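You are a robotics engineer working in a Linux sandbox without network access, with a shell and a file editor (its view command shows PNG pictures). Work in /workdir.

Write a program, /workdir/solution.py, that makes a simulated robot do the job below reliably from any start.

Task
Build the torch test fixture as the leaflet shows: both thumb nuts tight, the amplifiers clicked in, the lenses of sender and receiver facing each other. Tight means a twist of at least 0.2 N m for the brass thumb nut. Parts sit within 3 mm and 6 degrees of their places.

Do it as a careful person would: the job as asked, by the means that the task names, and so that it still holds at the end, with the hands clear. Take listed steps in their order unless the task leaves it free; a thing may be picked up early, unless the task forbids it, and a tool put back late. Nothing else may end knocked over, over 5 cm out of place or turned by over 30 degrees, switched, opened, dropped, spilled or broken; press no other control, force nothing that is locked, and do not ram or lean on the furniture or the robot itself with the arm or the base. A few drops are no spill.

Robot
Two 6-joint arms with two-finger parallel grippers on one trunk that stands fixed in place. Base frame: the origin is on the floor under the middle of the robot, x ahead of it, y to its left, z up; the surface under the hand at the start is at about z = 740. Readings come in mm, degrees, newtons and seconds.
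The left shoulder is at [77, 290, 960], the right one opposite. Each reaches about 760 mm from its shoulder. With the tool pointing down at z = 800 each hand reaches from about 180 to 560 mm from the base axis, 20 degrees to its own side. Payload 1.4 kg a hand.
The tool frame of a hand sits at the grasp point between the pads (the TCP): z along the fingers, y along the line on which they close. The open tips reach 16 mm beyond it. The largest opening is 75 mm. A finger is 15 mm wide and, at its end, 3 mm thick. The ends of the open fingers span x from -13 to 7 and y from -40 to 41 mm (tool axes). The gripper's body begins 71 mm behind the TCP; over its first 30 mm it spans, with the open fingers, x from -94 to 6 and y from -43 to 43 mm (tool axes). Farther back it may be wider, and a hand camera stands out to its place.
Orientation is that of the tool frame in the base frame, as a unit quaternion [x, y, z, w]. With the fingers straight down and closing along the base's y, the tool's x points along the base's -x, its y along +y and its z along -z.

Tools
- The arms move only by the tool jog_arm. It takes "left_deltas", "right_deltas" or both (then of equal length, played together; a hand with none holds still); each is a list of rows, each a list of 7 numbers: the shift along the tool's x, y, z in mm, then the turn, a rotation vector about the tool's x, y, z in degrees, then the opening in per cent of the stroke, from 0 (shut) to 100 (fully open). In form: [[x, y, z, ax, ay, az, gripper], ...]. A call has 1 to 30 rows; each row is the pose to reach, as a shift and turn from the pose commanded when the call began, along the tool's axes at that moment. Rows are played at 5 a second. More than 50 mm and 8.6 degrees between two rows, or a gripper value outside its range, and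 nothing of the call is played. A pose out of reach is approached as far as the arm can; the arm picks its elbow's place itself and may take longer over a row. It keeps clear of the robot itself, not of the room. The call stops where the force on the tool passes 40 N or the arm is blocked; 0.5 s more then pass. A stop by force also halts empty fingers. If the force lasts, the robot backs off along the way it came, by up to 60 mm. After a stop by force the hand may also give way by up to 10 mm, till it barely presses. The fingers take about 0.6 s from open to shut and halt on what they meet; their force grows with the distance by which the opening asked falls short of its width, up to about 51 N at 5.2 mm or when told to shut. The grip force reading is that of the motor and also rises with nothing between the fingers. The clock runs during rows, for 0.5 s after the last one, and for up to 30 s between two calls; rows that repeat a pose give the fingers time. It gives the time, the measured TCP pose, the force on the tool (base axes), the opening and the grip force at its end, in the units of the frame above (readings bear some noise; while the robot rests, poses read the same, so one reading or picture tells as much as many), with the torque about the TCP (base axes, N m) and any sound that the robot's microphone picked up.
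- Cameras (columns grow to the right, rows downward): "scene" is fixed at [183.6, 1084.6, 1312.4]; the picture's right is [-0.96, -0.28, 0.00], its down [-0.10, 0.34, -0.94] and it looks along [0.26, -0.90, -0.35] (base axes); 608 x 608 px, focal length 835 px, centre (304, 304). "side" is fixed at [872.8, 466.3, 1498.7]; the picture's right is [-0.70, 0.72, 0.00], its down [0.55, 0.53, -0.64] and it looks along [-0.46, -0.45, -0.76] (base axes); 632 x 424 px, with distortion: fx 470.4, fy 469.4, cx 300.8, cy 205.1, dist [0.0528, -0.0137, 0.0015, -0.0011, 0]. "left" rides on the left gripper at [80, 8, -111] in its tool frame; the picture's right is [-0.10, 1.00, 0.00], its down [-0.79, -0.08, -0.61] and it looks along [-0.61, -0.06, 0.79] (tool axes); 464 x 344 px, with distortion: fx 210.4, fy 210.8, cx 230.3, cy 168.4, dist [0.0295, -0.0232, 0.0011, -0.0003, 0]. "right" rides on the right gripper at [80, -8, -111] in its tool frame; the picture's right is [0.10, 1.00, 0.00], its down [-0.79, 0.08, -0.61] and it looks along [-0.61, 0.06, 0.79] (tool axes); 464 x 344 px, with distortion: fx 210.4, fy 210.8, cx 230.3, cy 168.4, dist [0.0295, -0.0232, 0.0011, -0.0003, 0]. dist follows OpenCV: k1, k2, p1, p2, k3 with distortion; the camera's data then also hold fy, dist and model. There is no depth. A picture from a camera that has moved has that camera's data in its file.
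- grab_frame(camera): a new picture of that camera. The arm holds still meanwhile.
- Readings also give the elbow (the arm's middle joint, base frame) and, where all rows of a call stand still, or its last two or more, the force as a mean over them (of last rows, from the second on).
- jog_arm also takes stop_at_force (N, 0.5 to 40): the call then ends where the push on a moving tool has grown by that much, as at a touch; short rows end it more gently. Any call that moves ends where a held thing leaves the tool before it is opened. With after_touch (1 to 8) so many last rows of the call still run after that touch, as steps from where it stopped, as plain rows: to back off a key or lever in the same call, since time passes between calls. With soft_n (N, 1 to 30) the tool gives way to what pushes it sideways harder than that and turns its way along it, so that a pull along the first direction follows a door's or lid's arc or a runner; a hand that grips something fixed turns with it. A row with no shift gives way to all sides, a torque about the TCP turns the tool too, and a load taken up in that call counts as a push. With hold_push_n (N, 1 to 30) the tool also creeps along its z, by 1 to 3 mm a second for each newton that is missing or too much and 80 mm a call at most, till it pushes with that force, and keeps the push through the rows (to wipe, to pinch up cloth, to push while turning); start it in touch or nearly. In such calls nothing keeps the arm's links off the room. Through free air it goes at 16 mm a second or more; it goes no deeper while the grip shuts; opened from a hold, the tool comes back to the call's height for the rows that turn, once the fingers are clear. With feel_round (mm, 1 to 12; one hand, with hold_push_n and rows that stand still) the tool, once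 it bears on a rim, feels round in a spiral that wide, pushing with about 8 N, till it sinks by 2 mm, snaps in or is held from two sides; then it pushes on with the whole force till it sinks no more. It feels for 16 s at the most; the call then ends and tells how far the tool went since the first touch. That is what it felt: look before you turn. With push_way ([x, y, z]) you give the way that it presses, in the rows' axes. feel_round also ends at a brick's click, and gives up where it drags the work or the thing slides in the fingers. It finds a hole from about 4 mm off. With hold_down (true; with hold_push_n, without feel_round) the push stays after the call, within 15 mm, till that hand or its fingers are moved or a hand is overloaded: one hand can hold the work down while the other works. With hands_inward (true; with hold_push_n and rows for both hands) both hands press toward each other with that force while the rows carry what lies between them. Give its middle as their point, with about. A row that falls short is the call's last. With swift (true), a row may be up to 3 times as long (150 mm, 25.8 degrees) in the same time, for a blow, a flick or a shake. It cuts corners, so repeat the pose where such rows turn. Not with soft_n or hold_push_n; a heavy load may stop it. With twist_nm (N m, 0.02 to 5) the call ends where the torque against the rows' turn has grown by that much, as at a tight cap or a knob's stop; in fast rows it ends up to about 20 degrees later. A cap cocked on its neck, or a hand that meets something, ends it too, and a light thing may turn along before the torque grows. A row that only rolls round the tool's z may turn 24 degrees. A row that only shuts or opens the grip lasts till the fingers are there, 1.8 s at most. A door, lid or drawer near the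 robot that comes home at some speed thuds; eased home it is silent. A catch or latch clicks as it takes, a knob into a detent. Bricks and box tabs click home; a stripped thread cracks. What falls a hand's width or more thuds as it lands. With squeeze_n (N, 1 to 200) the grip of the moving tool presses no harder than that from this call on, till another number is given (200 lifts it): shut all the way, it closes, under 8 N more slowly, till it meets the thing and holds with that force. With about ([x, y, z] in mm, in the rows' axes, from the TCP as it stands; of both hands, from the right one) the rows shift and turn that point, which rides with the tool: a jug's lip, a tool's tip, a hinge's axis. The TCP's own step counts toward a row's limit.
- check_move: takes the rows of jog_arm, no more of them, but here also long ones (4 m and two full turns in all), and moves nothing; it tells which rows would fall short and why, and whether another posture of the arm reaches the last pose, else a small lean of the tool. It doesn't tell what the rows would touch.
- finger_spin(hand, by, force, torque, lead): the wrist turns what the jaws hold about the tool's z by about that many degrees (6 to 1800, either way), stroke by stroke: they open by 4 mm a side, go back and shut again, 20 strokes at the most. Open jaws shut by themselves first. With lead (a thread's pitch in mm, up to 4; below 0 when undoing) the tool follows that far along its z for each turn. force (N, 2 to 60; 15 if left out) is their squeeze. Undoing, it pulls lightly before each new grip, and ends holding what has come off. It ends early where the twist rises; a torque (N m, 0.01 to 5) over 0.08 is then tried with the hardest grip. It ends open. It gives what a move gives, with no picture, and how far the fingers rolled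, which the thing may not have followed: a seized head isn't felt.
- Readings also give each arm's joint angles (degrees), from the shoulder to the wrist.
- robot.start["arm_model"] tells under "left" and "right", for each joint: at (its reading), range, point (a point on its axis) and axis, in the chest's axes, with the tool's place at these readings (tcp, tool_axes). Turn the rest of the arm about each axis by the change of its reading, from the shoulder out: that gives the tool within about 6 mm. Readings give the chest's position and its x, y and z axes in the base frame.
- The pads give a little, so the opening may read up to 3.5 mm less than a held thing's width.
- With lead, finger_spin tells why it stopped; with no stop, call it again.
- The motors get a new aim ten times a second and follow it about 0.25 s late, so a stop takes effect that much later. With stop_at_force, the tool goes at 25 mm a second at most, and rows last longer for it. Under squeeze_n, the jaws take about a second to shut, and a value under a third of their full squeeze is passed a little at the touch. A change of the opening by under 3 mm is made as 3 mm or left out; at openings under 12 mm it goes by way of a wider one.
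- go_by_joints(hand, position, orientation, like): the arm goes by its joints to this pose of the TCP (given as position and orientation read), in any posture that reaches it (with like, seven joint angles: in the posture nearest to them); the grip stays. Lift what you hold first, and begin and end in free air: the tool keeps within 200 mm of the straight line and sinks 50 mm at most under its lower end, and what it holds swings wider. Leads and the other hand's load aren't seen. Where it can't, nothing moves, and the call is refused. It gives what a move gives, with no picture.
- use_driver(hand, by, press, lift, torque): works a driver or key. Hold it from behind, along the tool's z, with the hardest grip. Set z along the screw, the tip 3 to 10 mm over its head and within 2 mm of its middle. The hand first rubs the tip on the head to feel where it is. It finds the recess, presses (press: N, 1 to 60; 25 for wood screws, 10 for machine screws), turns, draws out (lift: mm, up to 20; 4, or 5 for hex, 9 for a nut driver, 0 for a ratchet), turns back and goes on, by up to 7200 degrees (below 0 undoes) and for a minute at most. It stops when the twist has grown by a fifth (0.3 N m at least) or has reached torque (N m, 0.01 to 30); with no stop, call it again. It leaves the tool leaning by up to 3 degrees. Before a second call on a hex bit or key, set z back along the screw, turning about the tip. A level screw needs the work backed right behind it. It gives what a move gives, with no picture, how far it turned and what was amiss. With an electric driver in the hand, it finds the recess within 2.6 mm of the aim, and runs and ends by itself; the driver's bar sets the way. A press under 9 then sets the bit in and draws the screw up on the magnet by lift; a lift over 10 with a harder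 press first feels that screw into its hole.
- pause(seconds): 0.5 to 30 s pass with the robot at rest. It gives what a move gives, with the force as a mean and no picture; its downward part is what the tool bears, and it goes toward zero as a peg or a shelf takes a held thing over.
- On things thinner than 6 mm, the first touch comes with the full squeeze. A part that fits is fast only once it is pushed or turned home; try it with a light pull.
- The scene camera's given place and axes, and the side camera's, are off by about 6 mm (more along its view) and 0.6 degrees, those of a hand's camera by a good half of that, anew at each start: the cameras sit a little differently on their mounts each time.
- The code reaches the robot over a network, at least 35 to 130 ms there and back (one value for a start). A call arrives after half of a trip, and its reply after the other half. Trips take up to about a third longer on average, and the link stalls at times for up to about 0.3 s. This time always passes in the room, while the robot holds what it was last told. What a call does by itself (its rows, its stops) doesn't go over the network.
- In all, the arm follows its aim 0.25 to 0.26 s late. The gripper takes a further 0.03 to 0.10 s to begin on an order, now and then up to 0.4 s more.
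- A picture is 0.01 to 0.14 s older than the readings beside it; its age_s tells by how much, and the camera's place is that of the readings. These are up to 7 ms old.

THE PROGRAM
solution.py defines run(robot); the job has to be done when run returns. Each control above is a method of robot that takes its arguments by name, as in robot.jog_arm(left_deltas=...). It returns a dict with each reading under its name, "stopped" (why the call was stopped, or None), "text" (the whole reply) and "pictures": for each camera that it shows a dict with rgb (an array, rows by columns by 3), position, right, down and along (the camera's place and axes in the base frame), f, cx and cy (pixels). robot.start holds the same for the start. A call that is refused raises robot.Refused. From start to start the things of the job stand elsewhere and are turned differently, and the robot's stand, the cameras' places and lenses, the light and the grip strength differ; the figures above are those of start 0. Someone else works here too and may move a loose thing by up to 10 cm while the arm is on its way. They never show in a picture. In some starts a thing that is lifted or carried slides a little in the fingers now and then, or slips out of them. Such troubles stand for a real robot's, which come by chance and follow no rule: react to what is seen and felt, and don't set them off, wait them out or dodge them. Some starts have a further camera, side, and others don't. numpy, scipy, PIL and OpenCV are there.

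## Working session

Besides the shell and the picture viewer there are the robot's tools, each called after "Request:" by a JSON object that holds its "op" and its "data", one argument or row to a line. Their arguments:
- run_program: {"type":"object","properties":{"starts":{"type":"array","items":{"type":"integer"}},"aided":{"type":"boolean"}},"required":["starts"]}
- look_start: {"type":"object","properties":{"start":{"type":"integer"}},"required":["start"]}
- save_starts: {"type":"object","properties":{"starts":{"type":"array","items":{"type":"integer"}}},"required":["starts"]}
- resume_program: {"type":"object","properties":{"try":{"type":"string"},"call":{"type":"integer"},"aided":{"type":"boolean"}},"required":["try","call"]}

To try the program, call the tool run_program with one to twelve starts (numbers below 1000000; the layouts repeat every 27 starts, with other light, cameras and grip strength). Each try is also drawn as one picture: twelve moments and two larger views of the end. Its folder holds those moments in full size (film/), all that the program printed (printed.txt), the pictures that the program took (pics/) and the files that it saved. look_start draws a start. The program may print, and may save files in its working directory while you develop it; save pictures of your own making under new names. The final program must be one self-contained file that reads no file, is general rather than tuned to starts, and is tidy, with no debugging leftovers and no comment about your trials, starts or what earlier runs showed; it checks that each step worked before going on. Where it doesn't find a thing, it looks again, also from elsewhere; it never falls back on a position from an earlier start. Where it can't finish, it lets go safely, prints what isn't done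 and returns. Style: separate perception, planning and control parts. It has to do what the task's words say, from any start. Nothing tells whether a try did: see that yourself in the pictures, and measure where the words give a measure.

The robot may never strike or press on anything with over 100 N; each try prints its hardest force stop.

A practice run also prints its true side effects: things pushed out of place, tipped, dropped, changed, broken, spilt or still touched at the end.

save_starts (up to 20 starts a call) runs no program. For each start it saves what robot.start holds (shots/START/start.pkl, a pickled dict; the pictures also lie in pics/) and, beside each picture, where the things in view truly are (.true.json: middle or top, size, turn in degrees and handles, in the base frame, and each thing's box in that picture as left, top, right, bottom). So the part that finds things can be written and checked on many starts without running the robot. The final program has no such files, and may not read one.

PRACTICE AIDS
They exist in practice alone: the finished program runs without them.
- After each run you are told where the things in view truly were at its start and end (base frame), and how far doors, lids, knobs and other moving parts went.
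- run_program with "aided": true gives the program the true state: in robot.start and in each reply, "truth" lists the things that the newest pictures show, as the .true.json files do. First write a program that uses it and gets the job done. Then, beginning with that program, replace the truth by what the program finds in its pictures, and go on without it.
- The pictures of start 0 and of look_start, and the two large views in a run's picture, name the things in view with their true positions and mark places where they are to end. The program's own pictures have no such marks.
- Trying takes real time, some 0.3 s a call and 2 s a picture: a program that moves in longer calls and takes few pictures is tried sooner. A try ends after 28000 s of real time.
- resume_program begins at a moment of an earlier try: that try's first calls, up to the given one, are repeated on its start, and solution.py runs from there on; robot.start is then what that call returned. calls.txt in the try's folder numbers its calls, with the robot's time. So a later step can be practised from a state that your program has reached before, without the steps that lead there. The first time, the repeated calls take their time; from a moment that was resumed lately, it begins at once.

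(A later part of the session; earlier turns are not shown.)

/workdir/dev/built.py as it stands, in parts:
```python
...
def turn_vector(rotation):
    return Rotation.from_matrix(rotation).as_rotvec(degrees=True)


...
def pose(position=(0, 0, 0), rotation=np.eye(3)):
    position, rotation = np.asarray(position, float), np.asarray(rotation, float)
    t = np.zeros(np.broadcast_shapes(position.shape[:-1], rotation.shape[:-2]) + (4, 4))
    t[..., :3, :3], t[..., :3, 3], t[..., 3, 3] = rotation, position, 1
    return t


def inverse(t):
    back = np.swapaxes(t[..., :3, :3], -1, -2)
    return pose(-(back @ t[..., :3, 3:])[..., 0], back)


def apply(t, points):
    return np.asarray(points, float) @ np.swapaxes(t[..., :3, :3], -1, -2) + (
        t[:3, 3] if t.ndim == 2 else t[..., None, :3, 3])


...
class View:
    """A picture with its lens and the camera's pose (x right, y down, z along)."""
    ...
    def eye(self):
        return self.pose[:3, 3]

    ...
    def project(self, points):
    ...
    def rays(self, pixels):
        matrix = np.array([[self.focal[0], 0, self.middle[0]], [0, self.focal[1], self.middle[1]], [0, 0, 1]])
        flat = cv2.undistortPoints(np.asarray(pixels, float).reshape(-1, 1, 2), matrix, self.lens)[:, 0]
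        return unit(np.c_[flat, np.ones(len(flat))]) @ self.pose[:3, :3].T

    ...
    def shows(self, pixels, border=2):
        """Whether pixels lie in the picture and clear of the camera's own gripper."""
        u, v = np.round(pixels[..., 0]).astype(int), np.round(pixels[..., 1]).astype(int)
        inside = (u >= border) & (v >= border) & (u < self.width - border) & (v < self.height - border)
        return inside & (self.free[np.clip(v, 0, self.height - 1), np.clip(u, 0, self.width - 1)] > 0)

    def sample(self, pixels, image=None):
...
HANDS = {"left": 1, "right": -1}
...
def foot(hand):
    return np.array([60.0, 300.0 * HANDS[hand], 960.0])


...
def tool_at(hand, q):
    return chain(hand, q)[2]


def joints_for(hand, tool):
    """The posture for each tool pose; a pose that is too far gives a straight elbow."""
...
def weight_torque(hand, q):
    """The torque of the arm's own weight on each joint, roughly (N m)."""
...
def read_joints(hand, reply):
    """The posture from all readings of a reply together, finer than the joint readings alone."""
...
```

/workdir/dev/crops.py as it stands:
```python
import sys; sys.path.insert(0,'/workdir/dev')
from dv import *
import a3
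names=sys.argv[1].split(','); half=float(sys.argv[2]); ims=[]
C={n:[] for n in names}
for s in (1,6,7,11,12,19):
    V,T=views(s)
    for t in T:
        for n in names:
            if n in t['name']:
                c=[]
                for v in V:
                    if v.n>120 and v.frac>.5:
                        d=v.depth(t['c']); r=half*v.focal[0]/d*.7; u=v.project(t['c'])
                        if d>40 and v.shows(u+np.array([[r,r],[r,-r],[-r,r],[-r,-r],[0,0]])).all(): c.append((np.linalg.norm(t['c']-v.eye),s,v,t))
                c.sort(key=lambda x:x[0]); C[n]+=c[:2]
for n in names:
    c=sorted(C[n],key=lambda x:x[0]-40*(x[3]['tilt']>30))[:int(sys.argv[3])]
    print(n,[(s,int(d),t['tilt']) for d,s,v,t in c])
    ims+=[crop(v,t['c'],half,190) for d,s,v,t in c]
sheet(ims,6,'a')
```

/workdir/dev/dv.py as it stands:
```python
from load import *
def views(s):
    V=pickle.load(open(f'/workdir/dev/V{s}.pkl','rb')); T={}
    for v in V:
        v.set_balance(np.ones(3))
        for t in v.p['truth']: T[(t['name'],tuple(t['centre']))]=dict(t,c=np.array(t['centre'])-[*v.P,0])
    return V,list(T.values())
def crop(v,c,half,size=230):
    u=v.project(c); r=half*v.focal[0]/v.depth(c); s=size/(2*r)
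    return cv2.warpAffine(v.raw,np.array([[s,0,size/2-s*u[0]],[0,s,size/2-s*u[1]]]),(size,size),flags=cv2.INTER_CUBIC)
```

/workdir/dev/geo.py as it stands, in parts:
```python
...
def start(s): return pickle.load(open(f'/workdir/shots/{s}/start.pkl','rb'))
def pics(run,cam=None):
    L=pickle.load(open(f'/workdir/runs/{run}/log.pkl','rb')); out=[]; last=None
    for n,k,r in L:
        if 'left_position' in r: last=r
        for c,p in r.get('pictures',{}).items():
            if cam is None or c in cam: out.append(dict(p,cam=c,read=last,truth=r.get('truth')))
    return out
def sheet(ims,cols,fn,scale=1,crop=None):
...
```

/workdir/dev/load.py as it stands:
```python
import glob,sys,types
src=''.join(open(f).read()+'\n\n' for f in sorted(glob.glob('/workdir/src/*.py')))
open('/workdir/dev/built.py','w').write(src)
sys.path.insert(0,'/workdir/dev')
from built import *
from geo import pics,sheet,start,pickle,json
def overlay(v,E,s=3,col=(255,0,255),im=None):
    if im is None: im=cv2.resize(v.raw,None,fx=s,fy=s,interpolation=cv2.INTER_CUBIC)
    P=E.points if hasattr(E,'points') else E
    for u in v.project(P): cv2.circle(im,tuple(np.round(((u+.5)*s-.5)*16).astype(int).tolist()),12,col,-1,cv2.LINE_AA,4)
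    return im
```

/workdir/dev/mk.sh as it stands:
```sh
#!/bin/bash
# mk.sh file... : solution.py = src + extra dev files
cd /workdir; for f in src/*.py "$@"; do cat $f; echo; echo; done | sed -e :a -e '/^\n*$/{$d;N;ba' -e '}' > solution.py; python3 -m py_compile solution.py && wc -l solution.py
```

View /workdir/v/a.png

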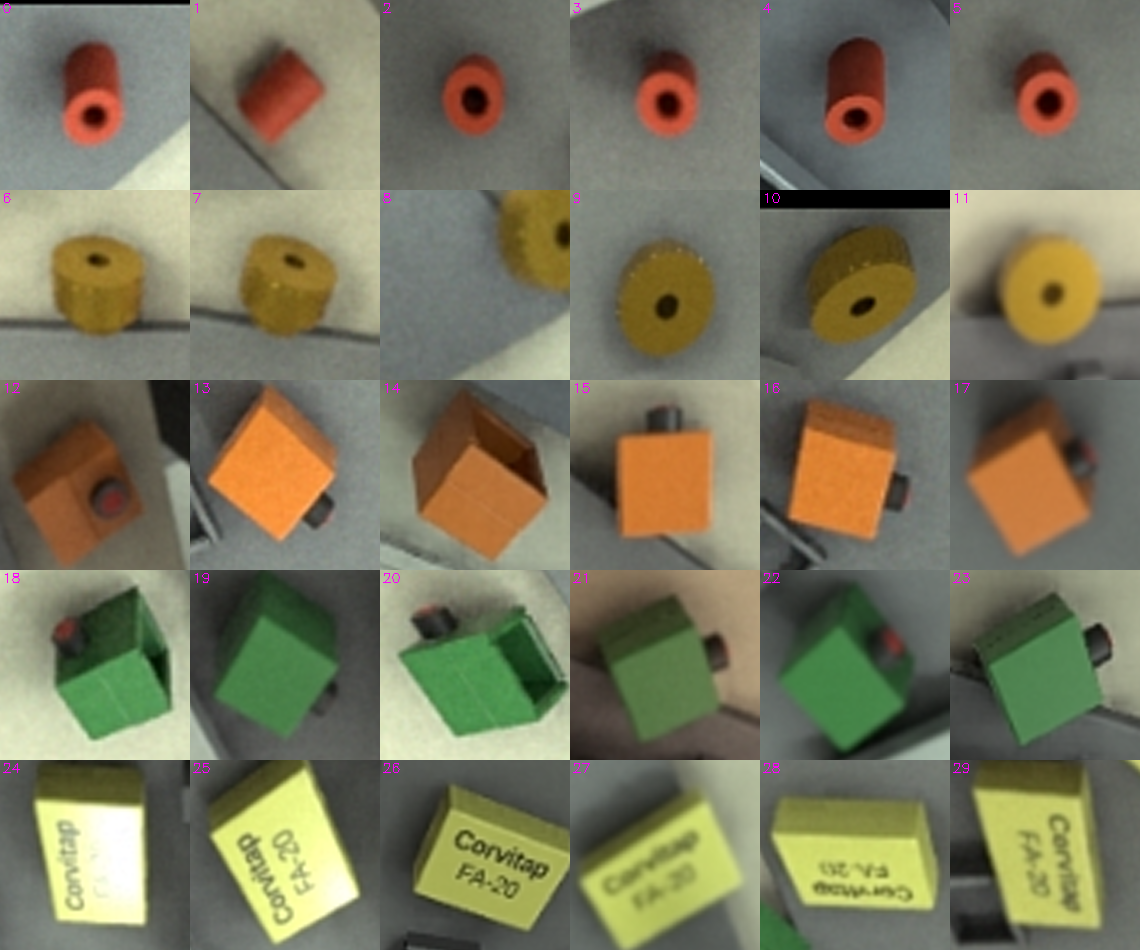

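```bash
cd /workdir/dev; python3 crops.py holder,head,gauge,post 55 6 && echo ok
```

```text
holder [(7, 207, 0), (1, 215, 0), (6, 217, 0), (7, 226, 0), (6, 227, 0), (1, 231, 0)]
head [(1, 215, 0), (19, 229, 23), (11, 232, 27), (12, 232, 0), (12, 234, 0), (19, 238, 23)]
gauge [(7, 215, 60), (6, 242, 90), (11, 214, 0), (12, 214, 0), (12, 216, 0), (7, 259, 60)]
post [(6, 193, 0), (6, 234, 90), (6, 235, 90), (1, 247, 90), (11, 211, 0), (1, 258, 90)]
ok
```

View /workdir/v/a.png

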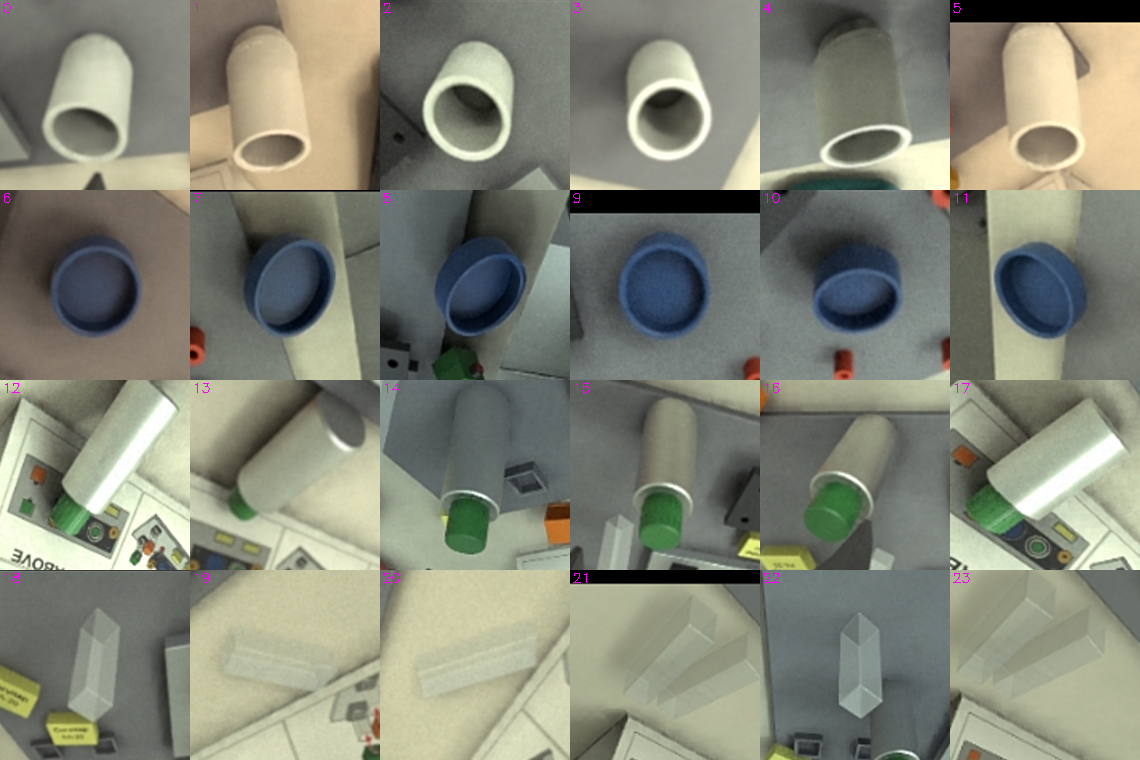

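```bash
cd /workdir/dev; cat > /tmp/p.py <<'E'
import sys; sys.path.insert(0,'/workdir/dev')
from dv import *
P=[p for p in pics('008_start12',('left','right')) if p.get('tag')]
print(len(P))
ims=[cv2.resize(p['rgb'][100:344,20:444],None,fx=1.4,fy=1.4,interpolation=cv2.INTER_CUBIC) for p in (P[0],P[2])]
c=[]
for s in range(27):
    st=start(s); p=st['pictures']['scene']; c.append([*p['position'],p['f'],*(st['pictures']['side']['position'] if 'side' in st['pictures'] else [0,0,0])])
    for cam in ('scene','side'):
      if cam in st['pictures']:
        v=View(st['pictures'][cam])
        for h in HANDS:
            T=tool_at(h,read_joints(h,st)); m=apply(T,[[-20,0,-60]])[0]; u=v.project(m)
            if v.shows(u+np.array([[60,60],[-60,-60]])).all() and s in (1,2,5,9,14,20): ims.append(crop(v,m,130,296))
print(np.array(c).round().astype(int).tolist())
sheet(ims[:2],2,'a'); sheet(ims[2:10],4,'b')
E
python3 /tmp/p.py && python3 -c "
import cv2,numpy as np
a=cv2.imread('/workdir/v/a.png');b=cv2.imread('/workdir/v/b.png');w=min(a.shape[1],b.shape[1]);cv2.imwrite('/workdir/v/a.png',np.vstack([a[:,:w],b[:,:w]]))"
```

```text
0Traceback (most recent call last):
  File "/tmp/p.py", line 5, in <module>
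    ims=[cv2.resize(p['rgb'][100:344,20:444],None,fx=1.4,fy=1.4,interpolation=cv2.INTER_CUBIC) for p in (P[0],P[2])]
                                                                                                         ~^^^
IndexError: list index out of range
```

View /workdir/v/a.png

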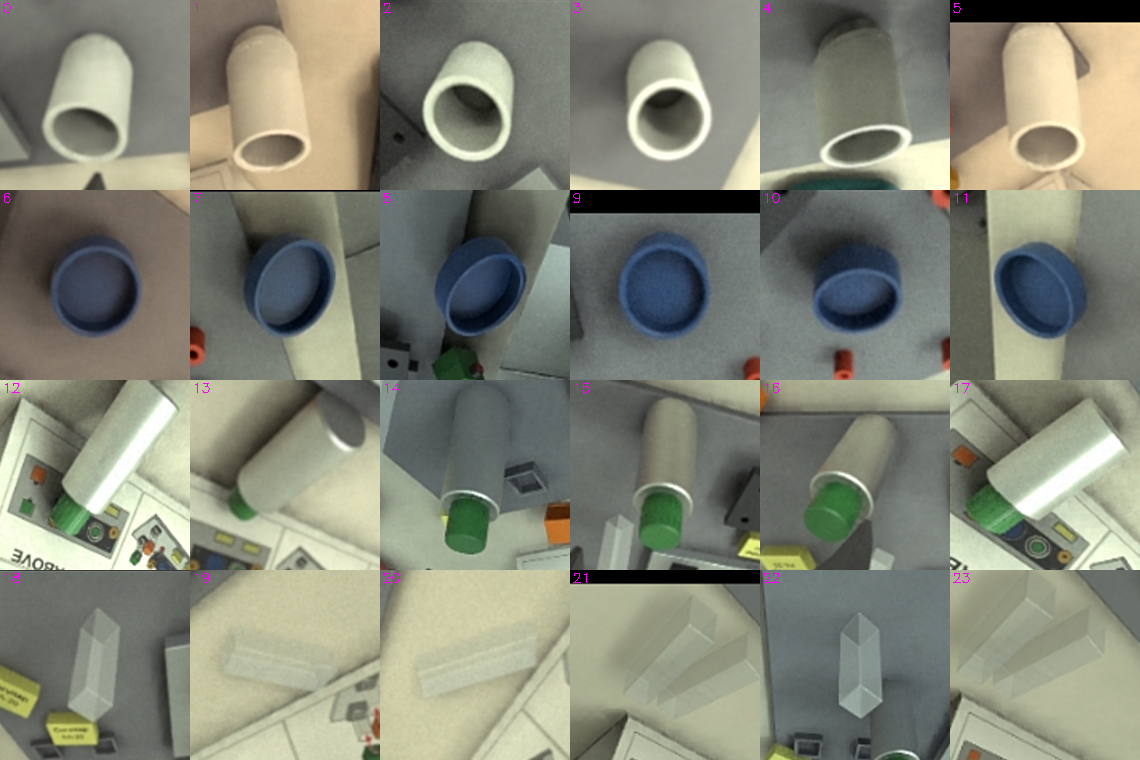

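```bash
cd /workdir/dev; sed -i "s/P=\[p for p in pics('008_start12',('left','right')) if p.get('tag')\]/P=pics('008_start12',('left',))[-3:]/" /tmp/p.py; rm ../v/a.png
python3 /tmp/p.py && python3 -c "
import cv2,numpy as np
a=cv2.imread('/workdir/v/a.png');b=cv2.imread('/workdir/v/b.png');w=min(a.shape[1],b.shape[1]);cv2.imwrite('/workdir/v/a.png',np.vstack([a[:,:w],b[:,:w]]))"
```

```text
3
[[184, 1085, 1312, 835, 873, 466, 1499], [696, 892, 1273, 835, 266, 29, 1886], [118, 737, 1099, 528, 684, -636, 1517], [276, 758, 1257, 630, 869, -75, 1631], [71, 902, 1186, 574, 649, 703, 1462], [682, 1126, 1197, 835, 102, 115, 1773], [93, 926, 1153, 531, 692, 610, 1485], [28, 668, 1048, 536, 619, 426, 1552], [-4, 768, 1170, 835, 670, 594, 1561], [-82, 684, 1106, 587, 159, -514, 1590], [194, 925, 1090, 710, 257, 850, 1898], [-27, 799, 1094, 608, 731, 625, 1373], [-72, 1142, 1218, 810, 882, 513, 1530], [107, 689, 1176, 646, 925, 344, 1514], [22, 1144, 1304, 835, 825, 508, 1520], [256, 788, 1161, 584, 567, 1367, 1706], [11, 635, 1132, 835, 747, 611, 1363], [283, 745, 1278, 572, 837, 535, 1440], [74, 1145, 1332, 835, 828, 629, 1431], [844, 592, 1253, 555, 307, -624, 1611], [-158, 1069, 1409, 824, 825, 436, 1512], [35, 840, 1226, 583, 844, 992, 1582], [-58, 1038, 1325, 835, 676, 395, 1593], [94, 681, 1085, 762, 888, 794, 1645], [132, 887, 1074, 550, 753, 447, 1511], [63, 1105, 1152, 835, 783, 469, 1365], [209, 1195, 1313, 835, 714, 654, 1560]]
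```

View /workdir/v/a.png

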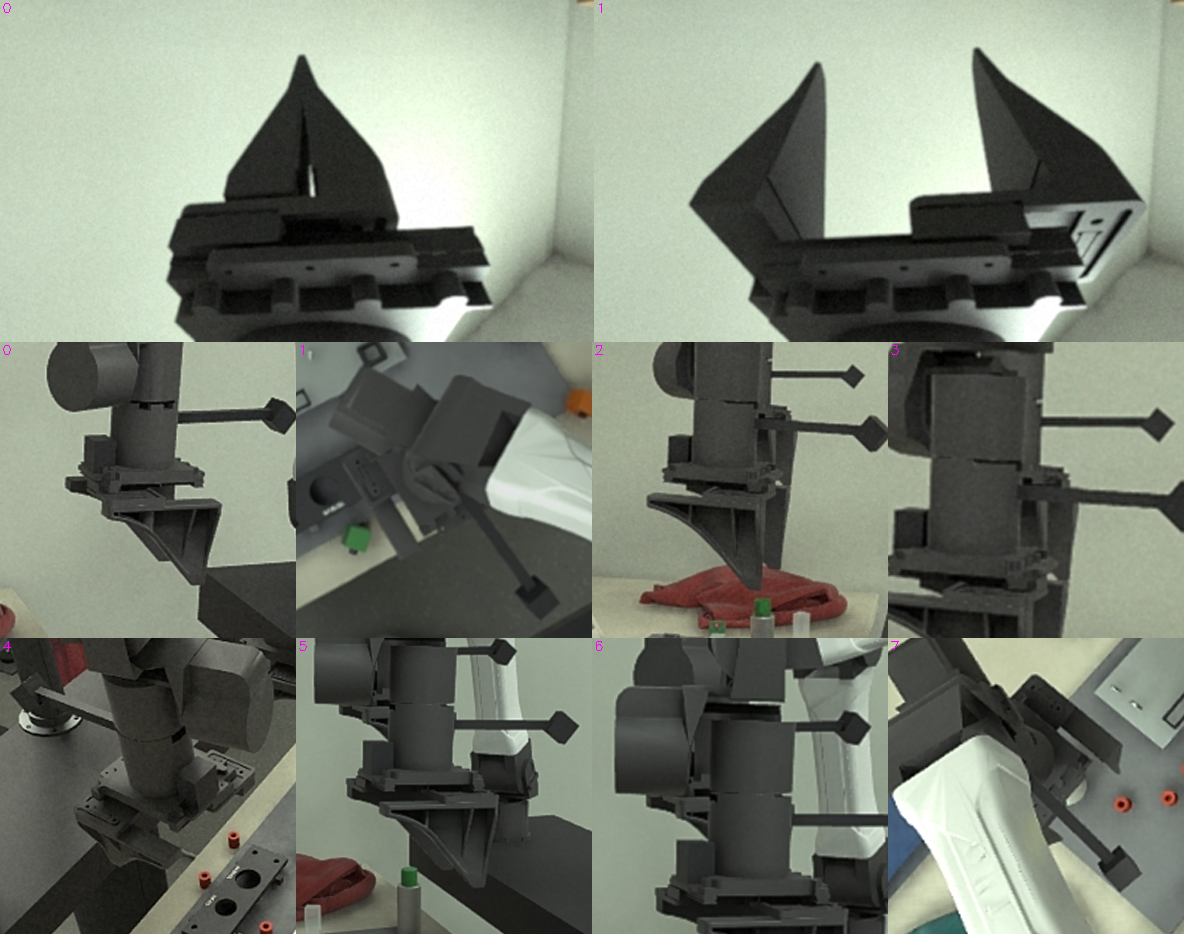

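```bash
cd /workdir/dev; cat > /tmp/p.py <<'E'
import sys; sys.path.insert(0,'/workdir/dev')
from dv import *
import glob
np.set_printoptions(precision=2)
for s in range(27):
    seen={}
    for f in sorted(glob.glob(f'/workdir/shots/{s}/pics/*.true.json')):
        for t in json.load(open(f))['things']: seen[t['name']]=t
    if 'fixture leaflet' in seen: print(s,np.array(seen['fixture leaflet']['centre'])-seen['nest plate']['centre']-[150,0,0],seen['fixture leaflet']['yaw'])
for s in (1,6,7,11,12,19):
    V,T=views(s); print(s,[(t['c'],t['yaw'],t['size'],t['tilt']) for t in T if 'leaf' in t['name']], set(t['name'] for t in T)-{'buffer','nest plate','barrel holder','head nest','setting gauge','acrylic post','beam sender','beam receiver','brass thumb nut','fibre amplifier'})
for s in (1,6,7,11):
  L=pickle.load(open(f'/workdir/runs/008_start{s}/log.pkl','rb'))
  for h in HANDS:
    R=[r for n,k,r in L if 'cmd' in r and r['cmd'][0]==h]
    q=np.array([read_joints(h,r) for r in R]); c=np.array([joints_for(h,pose(r['cmd'][1],r['cmd'][2])) for r in R]); g=np.array([weight_torque(h,a) for a in q])
    d=(c-q)[1:]; m=np.diff(c,axis=0); g=g[1:]; o=[]
    for j in range(6):
        k=(np.abs(m[:,j])>5)&(np.abs(d[:,j])<4); sg=np.sign(m[k,j]); A=np.c_[sg,sg*np.abs(g[k,j]),g[k,j],np.ones(k.sum())]
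        x=np.linalg.solve(A.T@A+np.eye(4)*.02,A.T@d[k,j]); o.append(f'J{j+1} '+' '.join(f'{a:.2f}' for a in x)+f' ±{np.std(d[k,j]-A@x):.2f}')
    print(s,h[0],' | '.join(o))
print(g.min(0),g.max(0))
E
python3 /tmp/p.py
```

```text
1 [] set()
6 [] set()
7 [] set()
11 [] set()
12 [] set()
19 [] set()
1 l J1 0.12 0.00 0.00 -0.03 ±0.22 | J2 -0.41 0.19 0.09 -1.26 ±0.43 | J3 -3.43 0.84 -0.25 1.32 ±0.93 | J4 0.87 0.13 0.56 -0.42 ±0.44 | J5 0.88 -0.04 -0.83 -0.02 ±0.17 | J6 0.73 -0.00 -0.01 -0.01 ±0.18
1 r J1 0.04 0.00 0.00 0.02 ±0.22 | J2 0.56 0.10 -0.07 0.47 ±0.32 | J3 1.08 -0.02 0.14 -0.89 ±0.54 | J4 0.40 0.72 -0.16 0.17 ±0.36 | J5 0.83 0.53 -0.62 -0.00 ±0.15 | J6 0.89 0.00 -0.01 0.06 ±0.17
6 l J1 0.30 0.00 0.00 0.12 ±0.25 | J2 0.32 0.11 -0.06 0.32 ±0.28 | J3 1.76 -0.18 -0.12 0.46 ±0.32 | J4 0.78 1.19 1.15 -0.11 ±0.32 | J5 0.71 1.37 0.71 0.02 ±0.38 | J6 0.91 0.03 0.03 0.01 ±0.23
6 r J1 0.25 0.00 0.00 0.02 ±0.22 | J2 0.54 0.09 -0.01 0.11 ±0.24 | J3 1.51 -0.09 0.05 -0.76 ±0.38 | J4 0.91 0.42 -0.17 0.16 ±0.35 | J5 0.65 1.22 0.37 0.09 ±0.31 | J6 1.02 0.51 0.14 0.13 ±0.54
7 l J1 0.10 0.00 0.00 0.11 ±0.17 | J2 1.50 0.03 -0.12 1.12 ±0.18 | J3 0.60 0.07 0.02 -0.31 ±0.37 | J4 0.62 0.51 -0.14 -0.04 ±0.36 | J5 0.91 0.06 -1.17 0.01 ±0.10 | J6 0.85 -0.00 0.01 -0.01 ±0.12
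7 r J1 0.07 0.00 0.00 0.09 ±0.20 | J2 0.40 0.11 -0.09 0.44 ±0.28 | J3 0.77 0.03 0.18 -0.86 ±0.52 | J4 0.63 0.48 0.27 -0.20 ±0.37 | J5 0.87 0.20 -0.68 -0.06 ±0.17 | J6 0.74 0.12 0.15 -0.01 ±0.33
11 l J1 0.12 0.00 0.00 0.04 ±0.21 | J2 0.23 0.12 -0.03 0.16 ±0.21 | J3 -0.07 0.19 -0.01 -0.19 ±0.29 | J4 0.54 0.46 0.34 -0.09 ±0.20 | J5 0.72 2.36 0.76 0.05 ±0.21 | J6 0.89 0.10 -0.10 -0.07 ±0.21
11 r J1 0.17 0.00 0.00 -0.00 ±0.16 | J2 0.14 0.13 -0.00 -0.07 ±0.28 | J3 0.73 0.03 -0.06 0.01 ±0.44 | J4 0.64 0.73 -0.02 0.10 ±0.28 | J5 0.68 1.07 -0.96 -0.02 ±0.14 | J6 0.84 0.00 -0.00 0.00 ±0.13
[ 0.    3.75  4.61  0.09 -0.27 -0.  ] [ 0.   12.2   5.9   1.11  0.17  0.  ]
```

```bash
cd /workdir; cat > dev/e3.py <<'E'
import pickle
def run(robot):
    rng=np.random.default_rng(1); log=[]
    cmd={h:read_joints(h,robot.start) for h in HANDS}
    def play(Q):
        k={}
        for h in Q:
            T0=inverse(tool_at(h,cmd[h])); k[h+'_deltas']=[[*(T0@tool_at(h,q))[:3,3].tolist(),*turn_vector((T0@tool_at(h,q))[:3,:3]).tolist(),100] for q in Q[h]]; cmd[h]=Q[h][-1]
        r=robot.jog_arm(**k); return {h:read_joints(h,r) for h in HANDS},r
    def fr(h,q):
        g=np.abs(weight_torque(h,q)); return np.array([.3,.35+.11*g[1],.5+.08*g[2],.7+.5*g[3],.8,.85])
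    E2=np.eye(6)[1]
    for pi,post in enumerate(({'left':[0,45,70,25,5,10],'right':[0,15,100,55,-20,30]},{'left':[0,25,105,10,30,-60],'right':[0,60,40,50,0,0]})):
        tg={h:np.array(post[h],float) for h in HANDS}
        play({h:np.linspace(cmd[h],tg[h],25) for h in HANDS}); q,r=play({h:[tg[h]]*4 for h in HANDS})
        for i in range(45):
            step=(.3,.6,1.0)[i%3]; up=(1.5,2.4,3.6)[i//3%3]
            base={h:q[h]*(1-E2)+E2*(tg[h][1]+rng.uniform(-.2,.2)) for h in HANDS}
            q0,r=play({h:list(base[h]-E2*(fr(h,q[h])+up*np.array([.3,.6,1,1])[:,None])) for h in HANDS})
            n=int(round(up/step)); Q={}
            for h in HANDS:
                b=q0[h]*(1-E2); Q[h]=[b+E2*(a+fr(h,q[h])[1]) for a in np.linspace(q0[h][1],base[h][1],n+1)]; Q[h].append(Q[h][-1])
            q1,r=play(Q); log.append((pi,step,up,q,base,q0,q1)); q=q1
    pickle.dump(log,open('log.pkl','wb'))
    np.set_printoptions(precision=2,suppress=True)
    for h in HANDS:
      for d in ([0,0,0,0,0,0],[2,-3,2,3,3,3],[-2,3,-2,-3,-3,-3]):
        t=tg[h]+d; T=tool_at(h,t)
        try:
            r=robot.go_by_joints(hand=h,position=T[:3,3].tolist(),orientation=Rotation.from_matrix(T[:3,:3]).as_quat().tolist(),like=r[h+'_joint angles'])
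        except robot.Refused as e: print('refused',e); continue
        print(h,'gbj',read_joints(h,r)-t,r['time_s'],r['stopped']); cmd[h]=t
        e=[]
        for s in (1,-1):
            play({h:[t+s*4*f for f in (0,.5,1,1)]}); q,r=play({h:[t+s*4*f for f in (.8,.6,.4,.2,0,0,0,0)]}); e.append(q[h]-t)
        print('    bias',(e[0]+e[1])/2,'fric',(e[0]-e[1])/2,fr(h,t))
    print(r['text'])
E
dev/mk.sh dev/e3.py
```

```text
505 solution.py
```

Request:
{"op": "run_program", "data": {
  "starts": [5]
}}

```text
start 5: the program ran to its end; ended at 366 s after 214 calls; force stops 0; side effects: none; picture: runs/011_start5/film.png
truly, at the start (base frame, mm): buffer middle [313.0, 143.0, 758.0], turned -109.0 degrees; buffer middle [214.0, 239.0, 758.0], turned -99.0 degrees; buffer middle [348.0, 222.0, 758.0], turned -124.0 degrees; buffer middle [310.0, 183.0, 758.0], turned -102.0 degrees; nest plate middle [260.0, 10.0, 764.0], turned -90.0 degrees; barrel holder middle [412.0, 246.0, 784.0], turned -69.0 degrees; head nest middle [224.0, 155.0, 762.0], turned 146.0 degrees; setting gauge middle [227.0, -240.0, 794.0], turned -35.0 degrees; acrylic post middle [485.0, -185.0, 781.0], turned 57.0 degrees; beam sender middle [219.0, -119.0, 761.0], turned 110.0 degrees; acrylic post middle [374.0, -189.0, 781.0], turned 66.0 degrees; beam receiver middle [395.0, -274.0, 761.0], turned -10.0 degrees; brass thumb nut middle [499.0, -18.0, 750.0], turned -7.0 degrees; brass thumb nut middle [532.0, 288.0, 749.0], turned -134.0 degrees; fibre amplifier middle [319.0, -115.0, 755.0], turned 124.0 degrees; fibre amplifier middle [322.0, 41.0, 755.0], turned -88.0 degrees
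truly, at the end (base frame, mm): buffer middle [313.0, 143.0, 758.0], turned -109.0 degrees; buffer middle [214.0, 239.0, 758.0], turned -99.0 degrees; buffer middle [348.0, 222.0, 758.0], turned -124.0 degrees; buffer middle [310.0, 183.0, 758.0], turned -102.0 degrees; nest plate middle [260.0, 10.0, 764.0], turned -90.0 degrees; barrel holder middle [412.0, 246.0, 784.0], turned -69.0 degrees; head nest middle [224.0, 155.0, 762.0], turned 146.0 degrees; setting gauge middle [227.0, -240.0, 794.0], turned -35.0 degrees; acrylic post middle [485.0, -185.0, 781.0], turned 57.0 degrees; beam sender middle [219.0, -119.0, 761.0], turned 110.0 degrees; acrylic post middle [374.0, -189.0, 781.0], turned 66.0 degrees; brass thumb nut middle [499.0, -18.0, 750.0], turned -7.0 degrees; brass thumb nut middle [532.0, 288.0, 749.0], turned -134.0 degrees; fibre amplifier middle [319.0, -115.0, 755.0], turned 124.0 degrees; fibre amplifier middle [322.0, 41.0, 755.0], turned -88.0 degrees; fixture leaflet middle [672.0, -91.0, 873.0], turned -79.0 degrees
left gbj [-0.48  0.28 -0.73  1.   -0.81  0.79] 318.7 None
    bias [ 0.1   0.18  0.14  0.01 -0.03  0.11] fric [0.42 1.49 0.81 0.81 0.93 0.7 ] [0.3  1.3  0.92 1.12 0.8  0.85]
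left gbj [-0.33  1.58 -0.99 -1.18 -1.57 -1.21] 326.8 None
    bias [ 0.03  0.04 -0.22  0.39 -0.16  0.14] fric [0.46 1.32 0.7  1.09 0.95 0.84] [0.3  1.26 0.91 1.1  0.8  0.85]
left gbj [ 0.36 -0.85  1.51  2.21  1.7   1.52] 334.7 None
    bias [0.2  0.17 0.19 0.12 0.1  0.26] fric [0.37 1.4  1.14 0.59 0.9  0.55] [0.3  1.35 0.92 1.14 0.8  0.85]
right gbj [ 0.01  0.58  0.61 -2.39 -0.6   0.51] 342.9 None
    bias [-0.1   0.33 -0.75  0.21 -0.03  0.04] fric [0.34 1.34 1.13 0.38 0.55 0.66] [0.3  1.74 0.94 1.04 0.8  0.85]
right gbj [-0.22  1.68  0.6  -1.89 -1.28 -1.09] 351.1 None
    bias [-0.01  0.44  0.24  0.09 -0.16 -0.06] fric [0.29 1.61 0.56 0.82 0.63 0.64] [0.3  1.71 0.94 1.02 0.8  0.85]
right gbj [ 0.21 -0.52  0.62  2.44  1.72  1.47] 359.0 None
    bias [ 0.05  0.38 -0.27  0.5   0.14 -0.01] fric [0.32 1.39 1.35 0.32 0.65 0.69] [0.3  1.77 0.95 1.06 0.8  0.85]
time_s: 366.2
left_position: [552.0, 174.1, 924.6]
left_orientation: [-0.387, 0.82, -0.374, 0.193]
left_contact_force: [-0.7, -0.8, 2.3]
left_mean force: [-0.65, -0.56, 1.54]
left_moment: [0.02, -0.02, 0.11]
left_opening: 74.9
left_finger_force: 0.1
left_joint angles: [2.0, 27.0, 0.0, 102.4, 6.6, 63.7, 63.2]
left_elbow: [200.2, 294.9, 1194.8]
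right_position: [663.7, -316.5, 884.9]
right_orientation: [-0.021, 0.954, 0.014, 0.297]
right_contact_force: [-3.2, -0.3, 1.2]
right_mean force: [-3.2, -0.45, 1.15]
right_moment: [0.0, -0.08, 0.1]
right_opening: 74.9
right_finger_force: 0.1
right_joint angles: [-2.3, 62.0, 0.0, 36.4, 47.2, 86.5, -3.7]
right_elbow: [312.9, -310.0, 1083.8]
right joints allow a turn about the tool's z of: [120.0, -110.0]
chest position: [0.1, -0.2, 960.0]
chest axes: [[1.0, 0.0, 0.0], [0.0, 1.0, 0.0], [0.0, 0.0, 1.0]]
```

```bash
cd /workdir/dev; cat > /tmp/p.py <<'E'
import sys; sys.path.insert(0,'/workdir/dev')
from load import *
np.set_printoptions(precision=2)
L=pickle.load(open('/workdir/runs/011_start5/log.pkl','rb'))
for pi in (0,1):
  for h in HANDS:
    print(pi,h)
    for up in (1.5,2.4,3.6):
      o=''
      for step in (.3,.6,1.0):
        R=[l for l in L if l[:3]==(pi,step,up)]
        e=np.array([l[6][h][1]-l[4][h][1] for l in R]); u=np.array([l[5][h][1]-l[4][h][1] for l in R]); d=np.array([l[6][h]-l[5][h] for l in R])
        o+=f' | {e.mean():.2f}±{e.std():.2f} up {u.mean():.1f} J3 {np.abs(d[:,2]).max():.2f} J4 {np.abs(d[:,3]).max():.2f}'
      print('  ',up,o)
E
python3 /tmp/p.py
```

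```text
0 left
   1.5  | 0.03±0.23 up -1.0 J3 0.11 J4 0.10 | 0.24±0.29 up -1.0 J3 0.26 J4 0.12 | 0.45±0.20 up -0.9 J3 0.17 J4 0.18
   2.4  | 0.10±0.21 up -1.9 J3 0.14 J4 0.11 | 0.11±0.15 up -1.9 J3 0.34 J4 0.17 | 0.23±0.24 up -1.9 J3 0.17 J4 0.20
   3.6  | 0.24±0.15 up -3.4 J3 0.18 J4 0.18 | 0.24±0.06 up -3.4 J3 0.20 J4 0.24 | 0.11±0.24 up -3.3 J3 0.16 J4 0.18
0 right
   1.5  | 0.06±0.21 up -1.4 J3 0.04 J4 0.13 | 0.12±0.22 up -1.3 J3 0.05 J4 0.07 | 0.18±0.12 up -1.3 J3 0.07 J4 0.11
   2.4  | -0.03±0.08 up -2.3 J3 0.06 J4 0.13 | 0.07±0.10 up -2.2 J3 0.10 J4 0.13 | -0.02±0.15 up -2.4 J3 0.04 J4 0.09
   3.6  | 0.14±0.14 up -3.7 J3 0.05 J4 0.13 | 0.04±0.24 up -3.7 J3 0.09 J4 0.12 | 0.21±0.19 up -3.6 J3 0.06 J4 0.11
1 left
   1.5  | 0.09±0.14 up -1.1 J3 0.10 J4 0.13 | 0.19±0.14 up -1.0 J3 0.10 J4 0.12 | 0.23±0.08 up -1.1 J3 0.10 J4 0.12
   2.4  | 0.10±0.10 up -2.1 J3 0.12 J4 0.18 | 0.09±0.06 up -2.0 J3 0.13 J4 0.17 | 0.19±0.10 up -2.1 J3 0.11 J4 0.14
   3.6  | 0.14±0.20 up -3.4 J3 0.18 J4 0.22 | 0.01±0.21 up -3.3 J3 0.10 J4 0.17 | 0.18±0.19 up -3.3 J3 0.12 J4 0.21
1 right
   1.5  | -0.08±0.18 up -1.5 J3 0.68 J4 0.24 | -0.02±0.26 up -1.2 J3 0.88 J4 0.38 | -0.11±0.26 up -1.2 J3 0.59 J4 0.21
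   2.4  | -0.36±0.25 up -2.3 J3 1.33 J4 0.49 | -0.11±0.26 up -2.0 J3 0.89 J4 0.34 | -0.06±0.19 up -2.1 J3 0.71 J4 0.24
   3.6  | -0.25±0.13 up -3.7 J3 0.90 J4 0.36 | -0.22±0.20 up -3.7 J3 0.89 J4 0.22 | -0.20±0.28 up -3.5 J3 0.99 J4 0.22
```

```bash
cd /workdir
cd dev; cat > /tmp/p.py <<'E'
import sys; sys.path.insert(0,'/workdir/dev')
from dv import *
ims=[]
for s,cam in ((19,'scene'),(10,'side'),(5,'side'),(21,'side')):
    v=View(start(s)['pictures'][cam]); im=v.raw.copy()
    for z,c in ((760,(255,0,255)),):
        for x in (0,100,200):
            for y in range(-400,401,100):
                u=v.project([x,y,z]); cv2.circle(im,tuple(u.astype(int).tolist()),2,c,-1)
    for h in HANDS:
        for z in (760,860,960): cv2.circle(im,tuple(v.project(foot(h)*[1,1,0]+[0,0,z]).astype(int).tolist()),2,(255,255,0),-1)
    ims.append(im[:424] if cam=='side' else im[100:524])
sheet(ims,2,'a')
E
python3 /tmp/p.py
```

```text
(no output)
```

View /workdir/v/a.png

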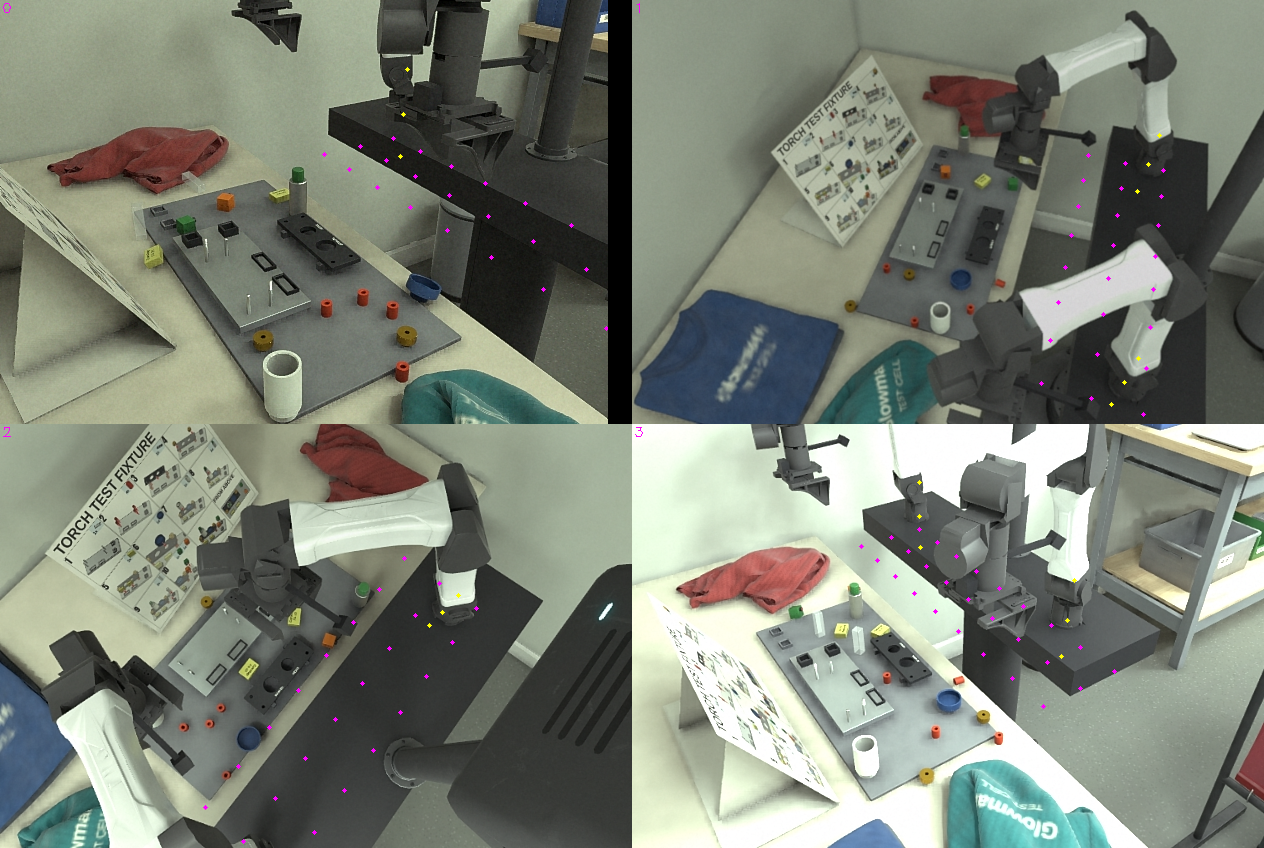

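```bash
cd /workdir/dev; cat > /tmp/p.py <<'E'
import sys,glob; sys.path.insert(0,'/workdir/dev')
from dv import *
def P(s):
    for f in sorted(glob.glob(f'/workdir/shots/{s}/pics/*.true.json')):
        for t in json.load(open(f))['things']:
            if t['name']=='nest plate': return np.array([t['centre'][0]+150,t['centre'][1],0])
def tri(obs,rel=False):
    A=np.zeros((3,3)); b=np.zeros(3); R=[]
    for s,cam,u in obs:
        v=View(start(s)['pictures'][cam]); r=v.rays([u])[0]; M=np.eye(3)-np.outer(r,r); e=v.eye-(P(s) if rel else 0); A+=M; b+=M@e; R.append((M,e))
    x=np.linalg.solve(A,b); return x,[np.linalg.norm(M@(x-e)).round() for M,e in R]
print('platform',tri([(21,'side',(231,88)),(10,'side',(480,126)),(19,'scene',(329,208))]))
print('leaf bottom-left',tri([(21,'side',(143,410)),(10,'side',(211,246)),(5,'side',(163,211))],True))
print('leaf bottom-right',tri([(10,'side',(290,141)),(19,'scene',(140,310))],True))
print('leaf top-left',tri([(10,'side',(140,152)),(5,'side',(50,133)),(21,'side',(48,232))],True))
print('leaf top-right',tri([(10,'side',(240,56)),(21,'side',(27,172))],True))
ims=[]
for s in (0,2,4,7,8,9,13,15,17,20,22,25):
    v=View(start(s)['pictures']['scene']); X,Y=np.meshgrid(np.arange(-280,420,3.),np.arange(-620,620,3.),indexing='ij')
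    pts=np.stack([X,Y,0*X+741],-1)[::-1,::-1]+P(s); u=v.project(pts); im=(v.sample(u)*v.shows(u)[...,None]).clip(0,255).astype(np.uint8)
    for x,y in ((155,128),(104,-192),(77,287),(-200,287),(-200,-287),(77,-287)): cv2.circle(im,(int((617-y)/3),int((419-x)/3)),2,(255,0,255),-1)
    ims.append(im)
sheet(ims,3,'a')
E
python3 /tmp/p.py
```

```text
platform (array([ 164.2, -440.1,  848.3]), [np.float64(5.0), np.float64(4.0), np.float64(5.0)])
leaf bottom-left (array([218. ,  69.4, 551.7]), [np.float64(43.0), np.float64(57.0), np.float64(25.0)])
leaf bottom-right (array([  90.3, -246.3,  775.8]), [np.float64(9.0), np.float64(9.0)])
leaf top-left (array([ 286.5,  109.5, 1013. ]), [np.float64(28.0), np.float64(28.0), np.float64(15.0)])
leaf top-right (array([ 269.5, -352.7,  913.9]), [np.float64(38.0), np.float64(38.0)])
```

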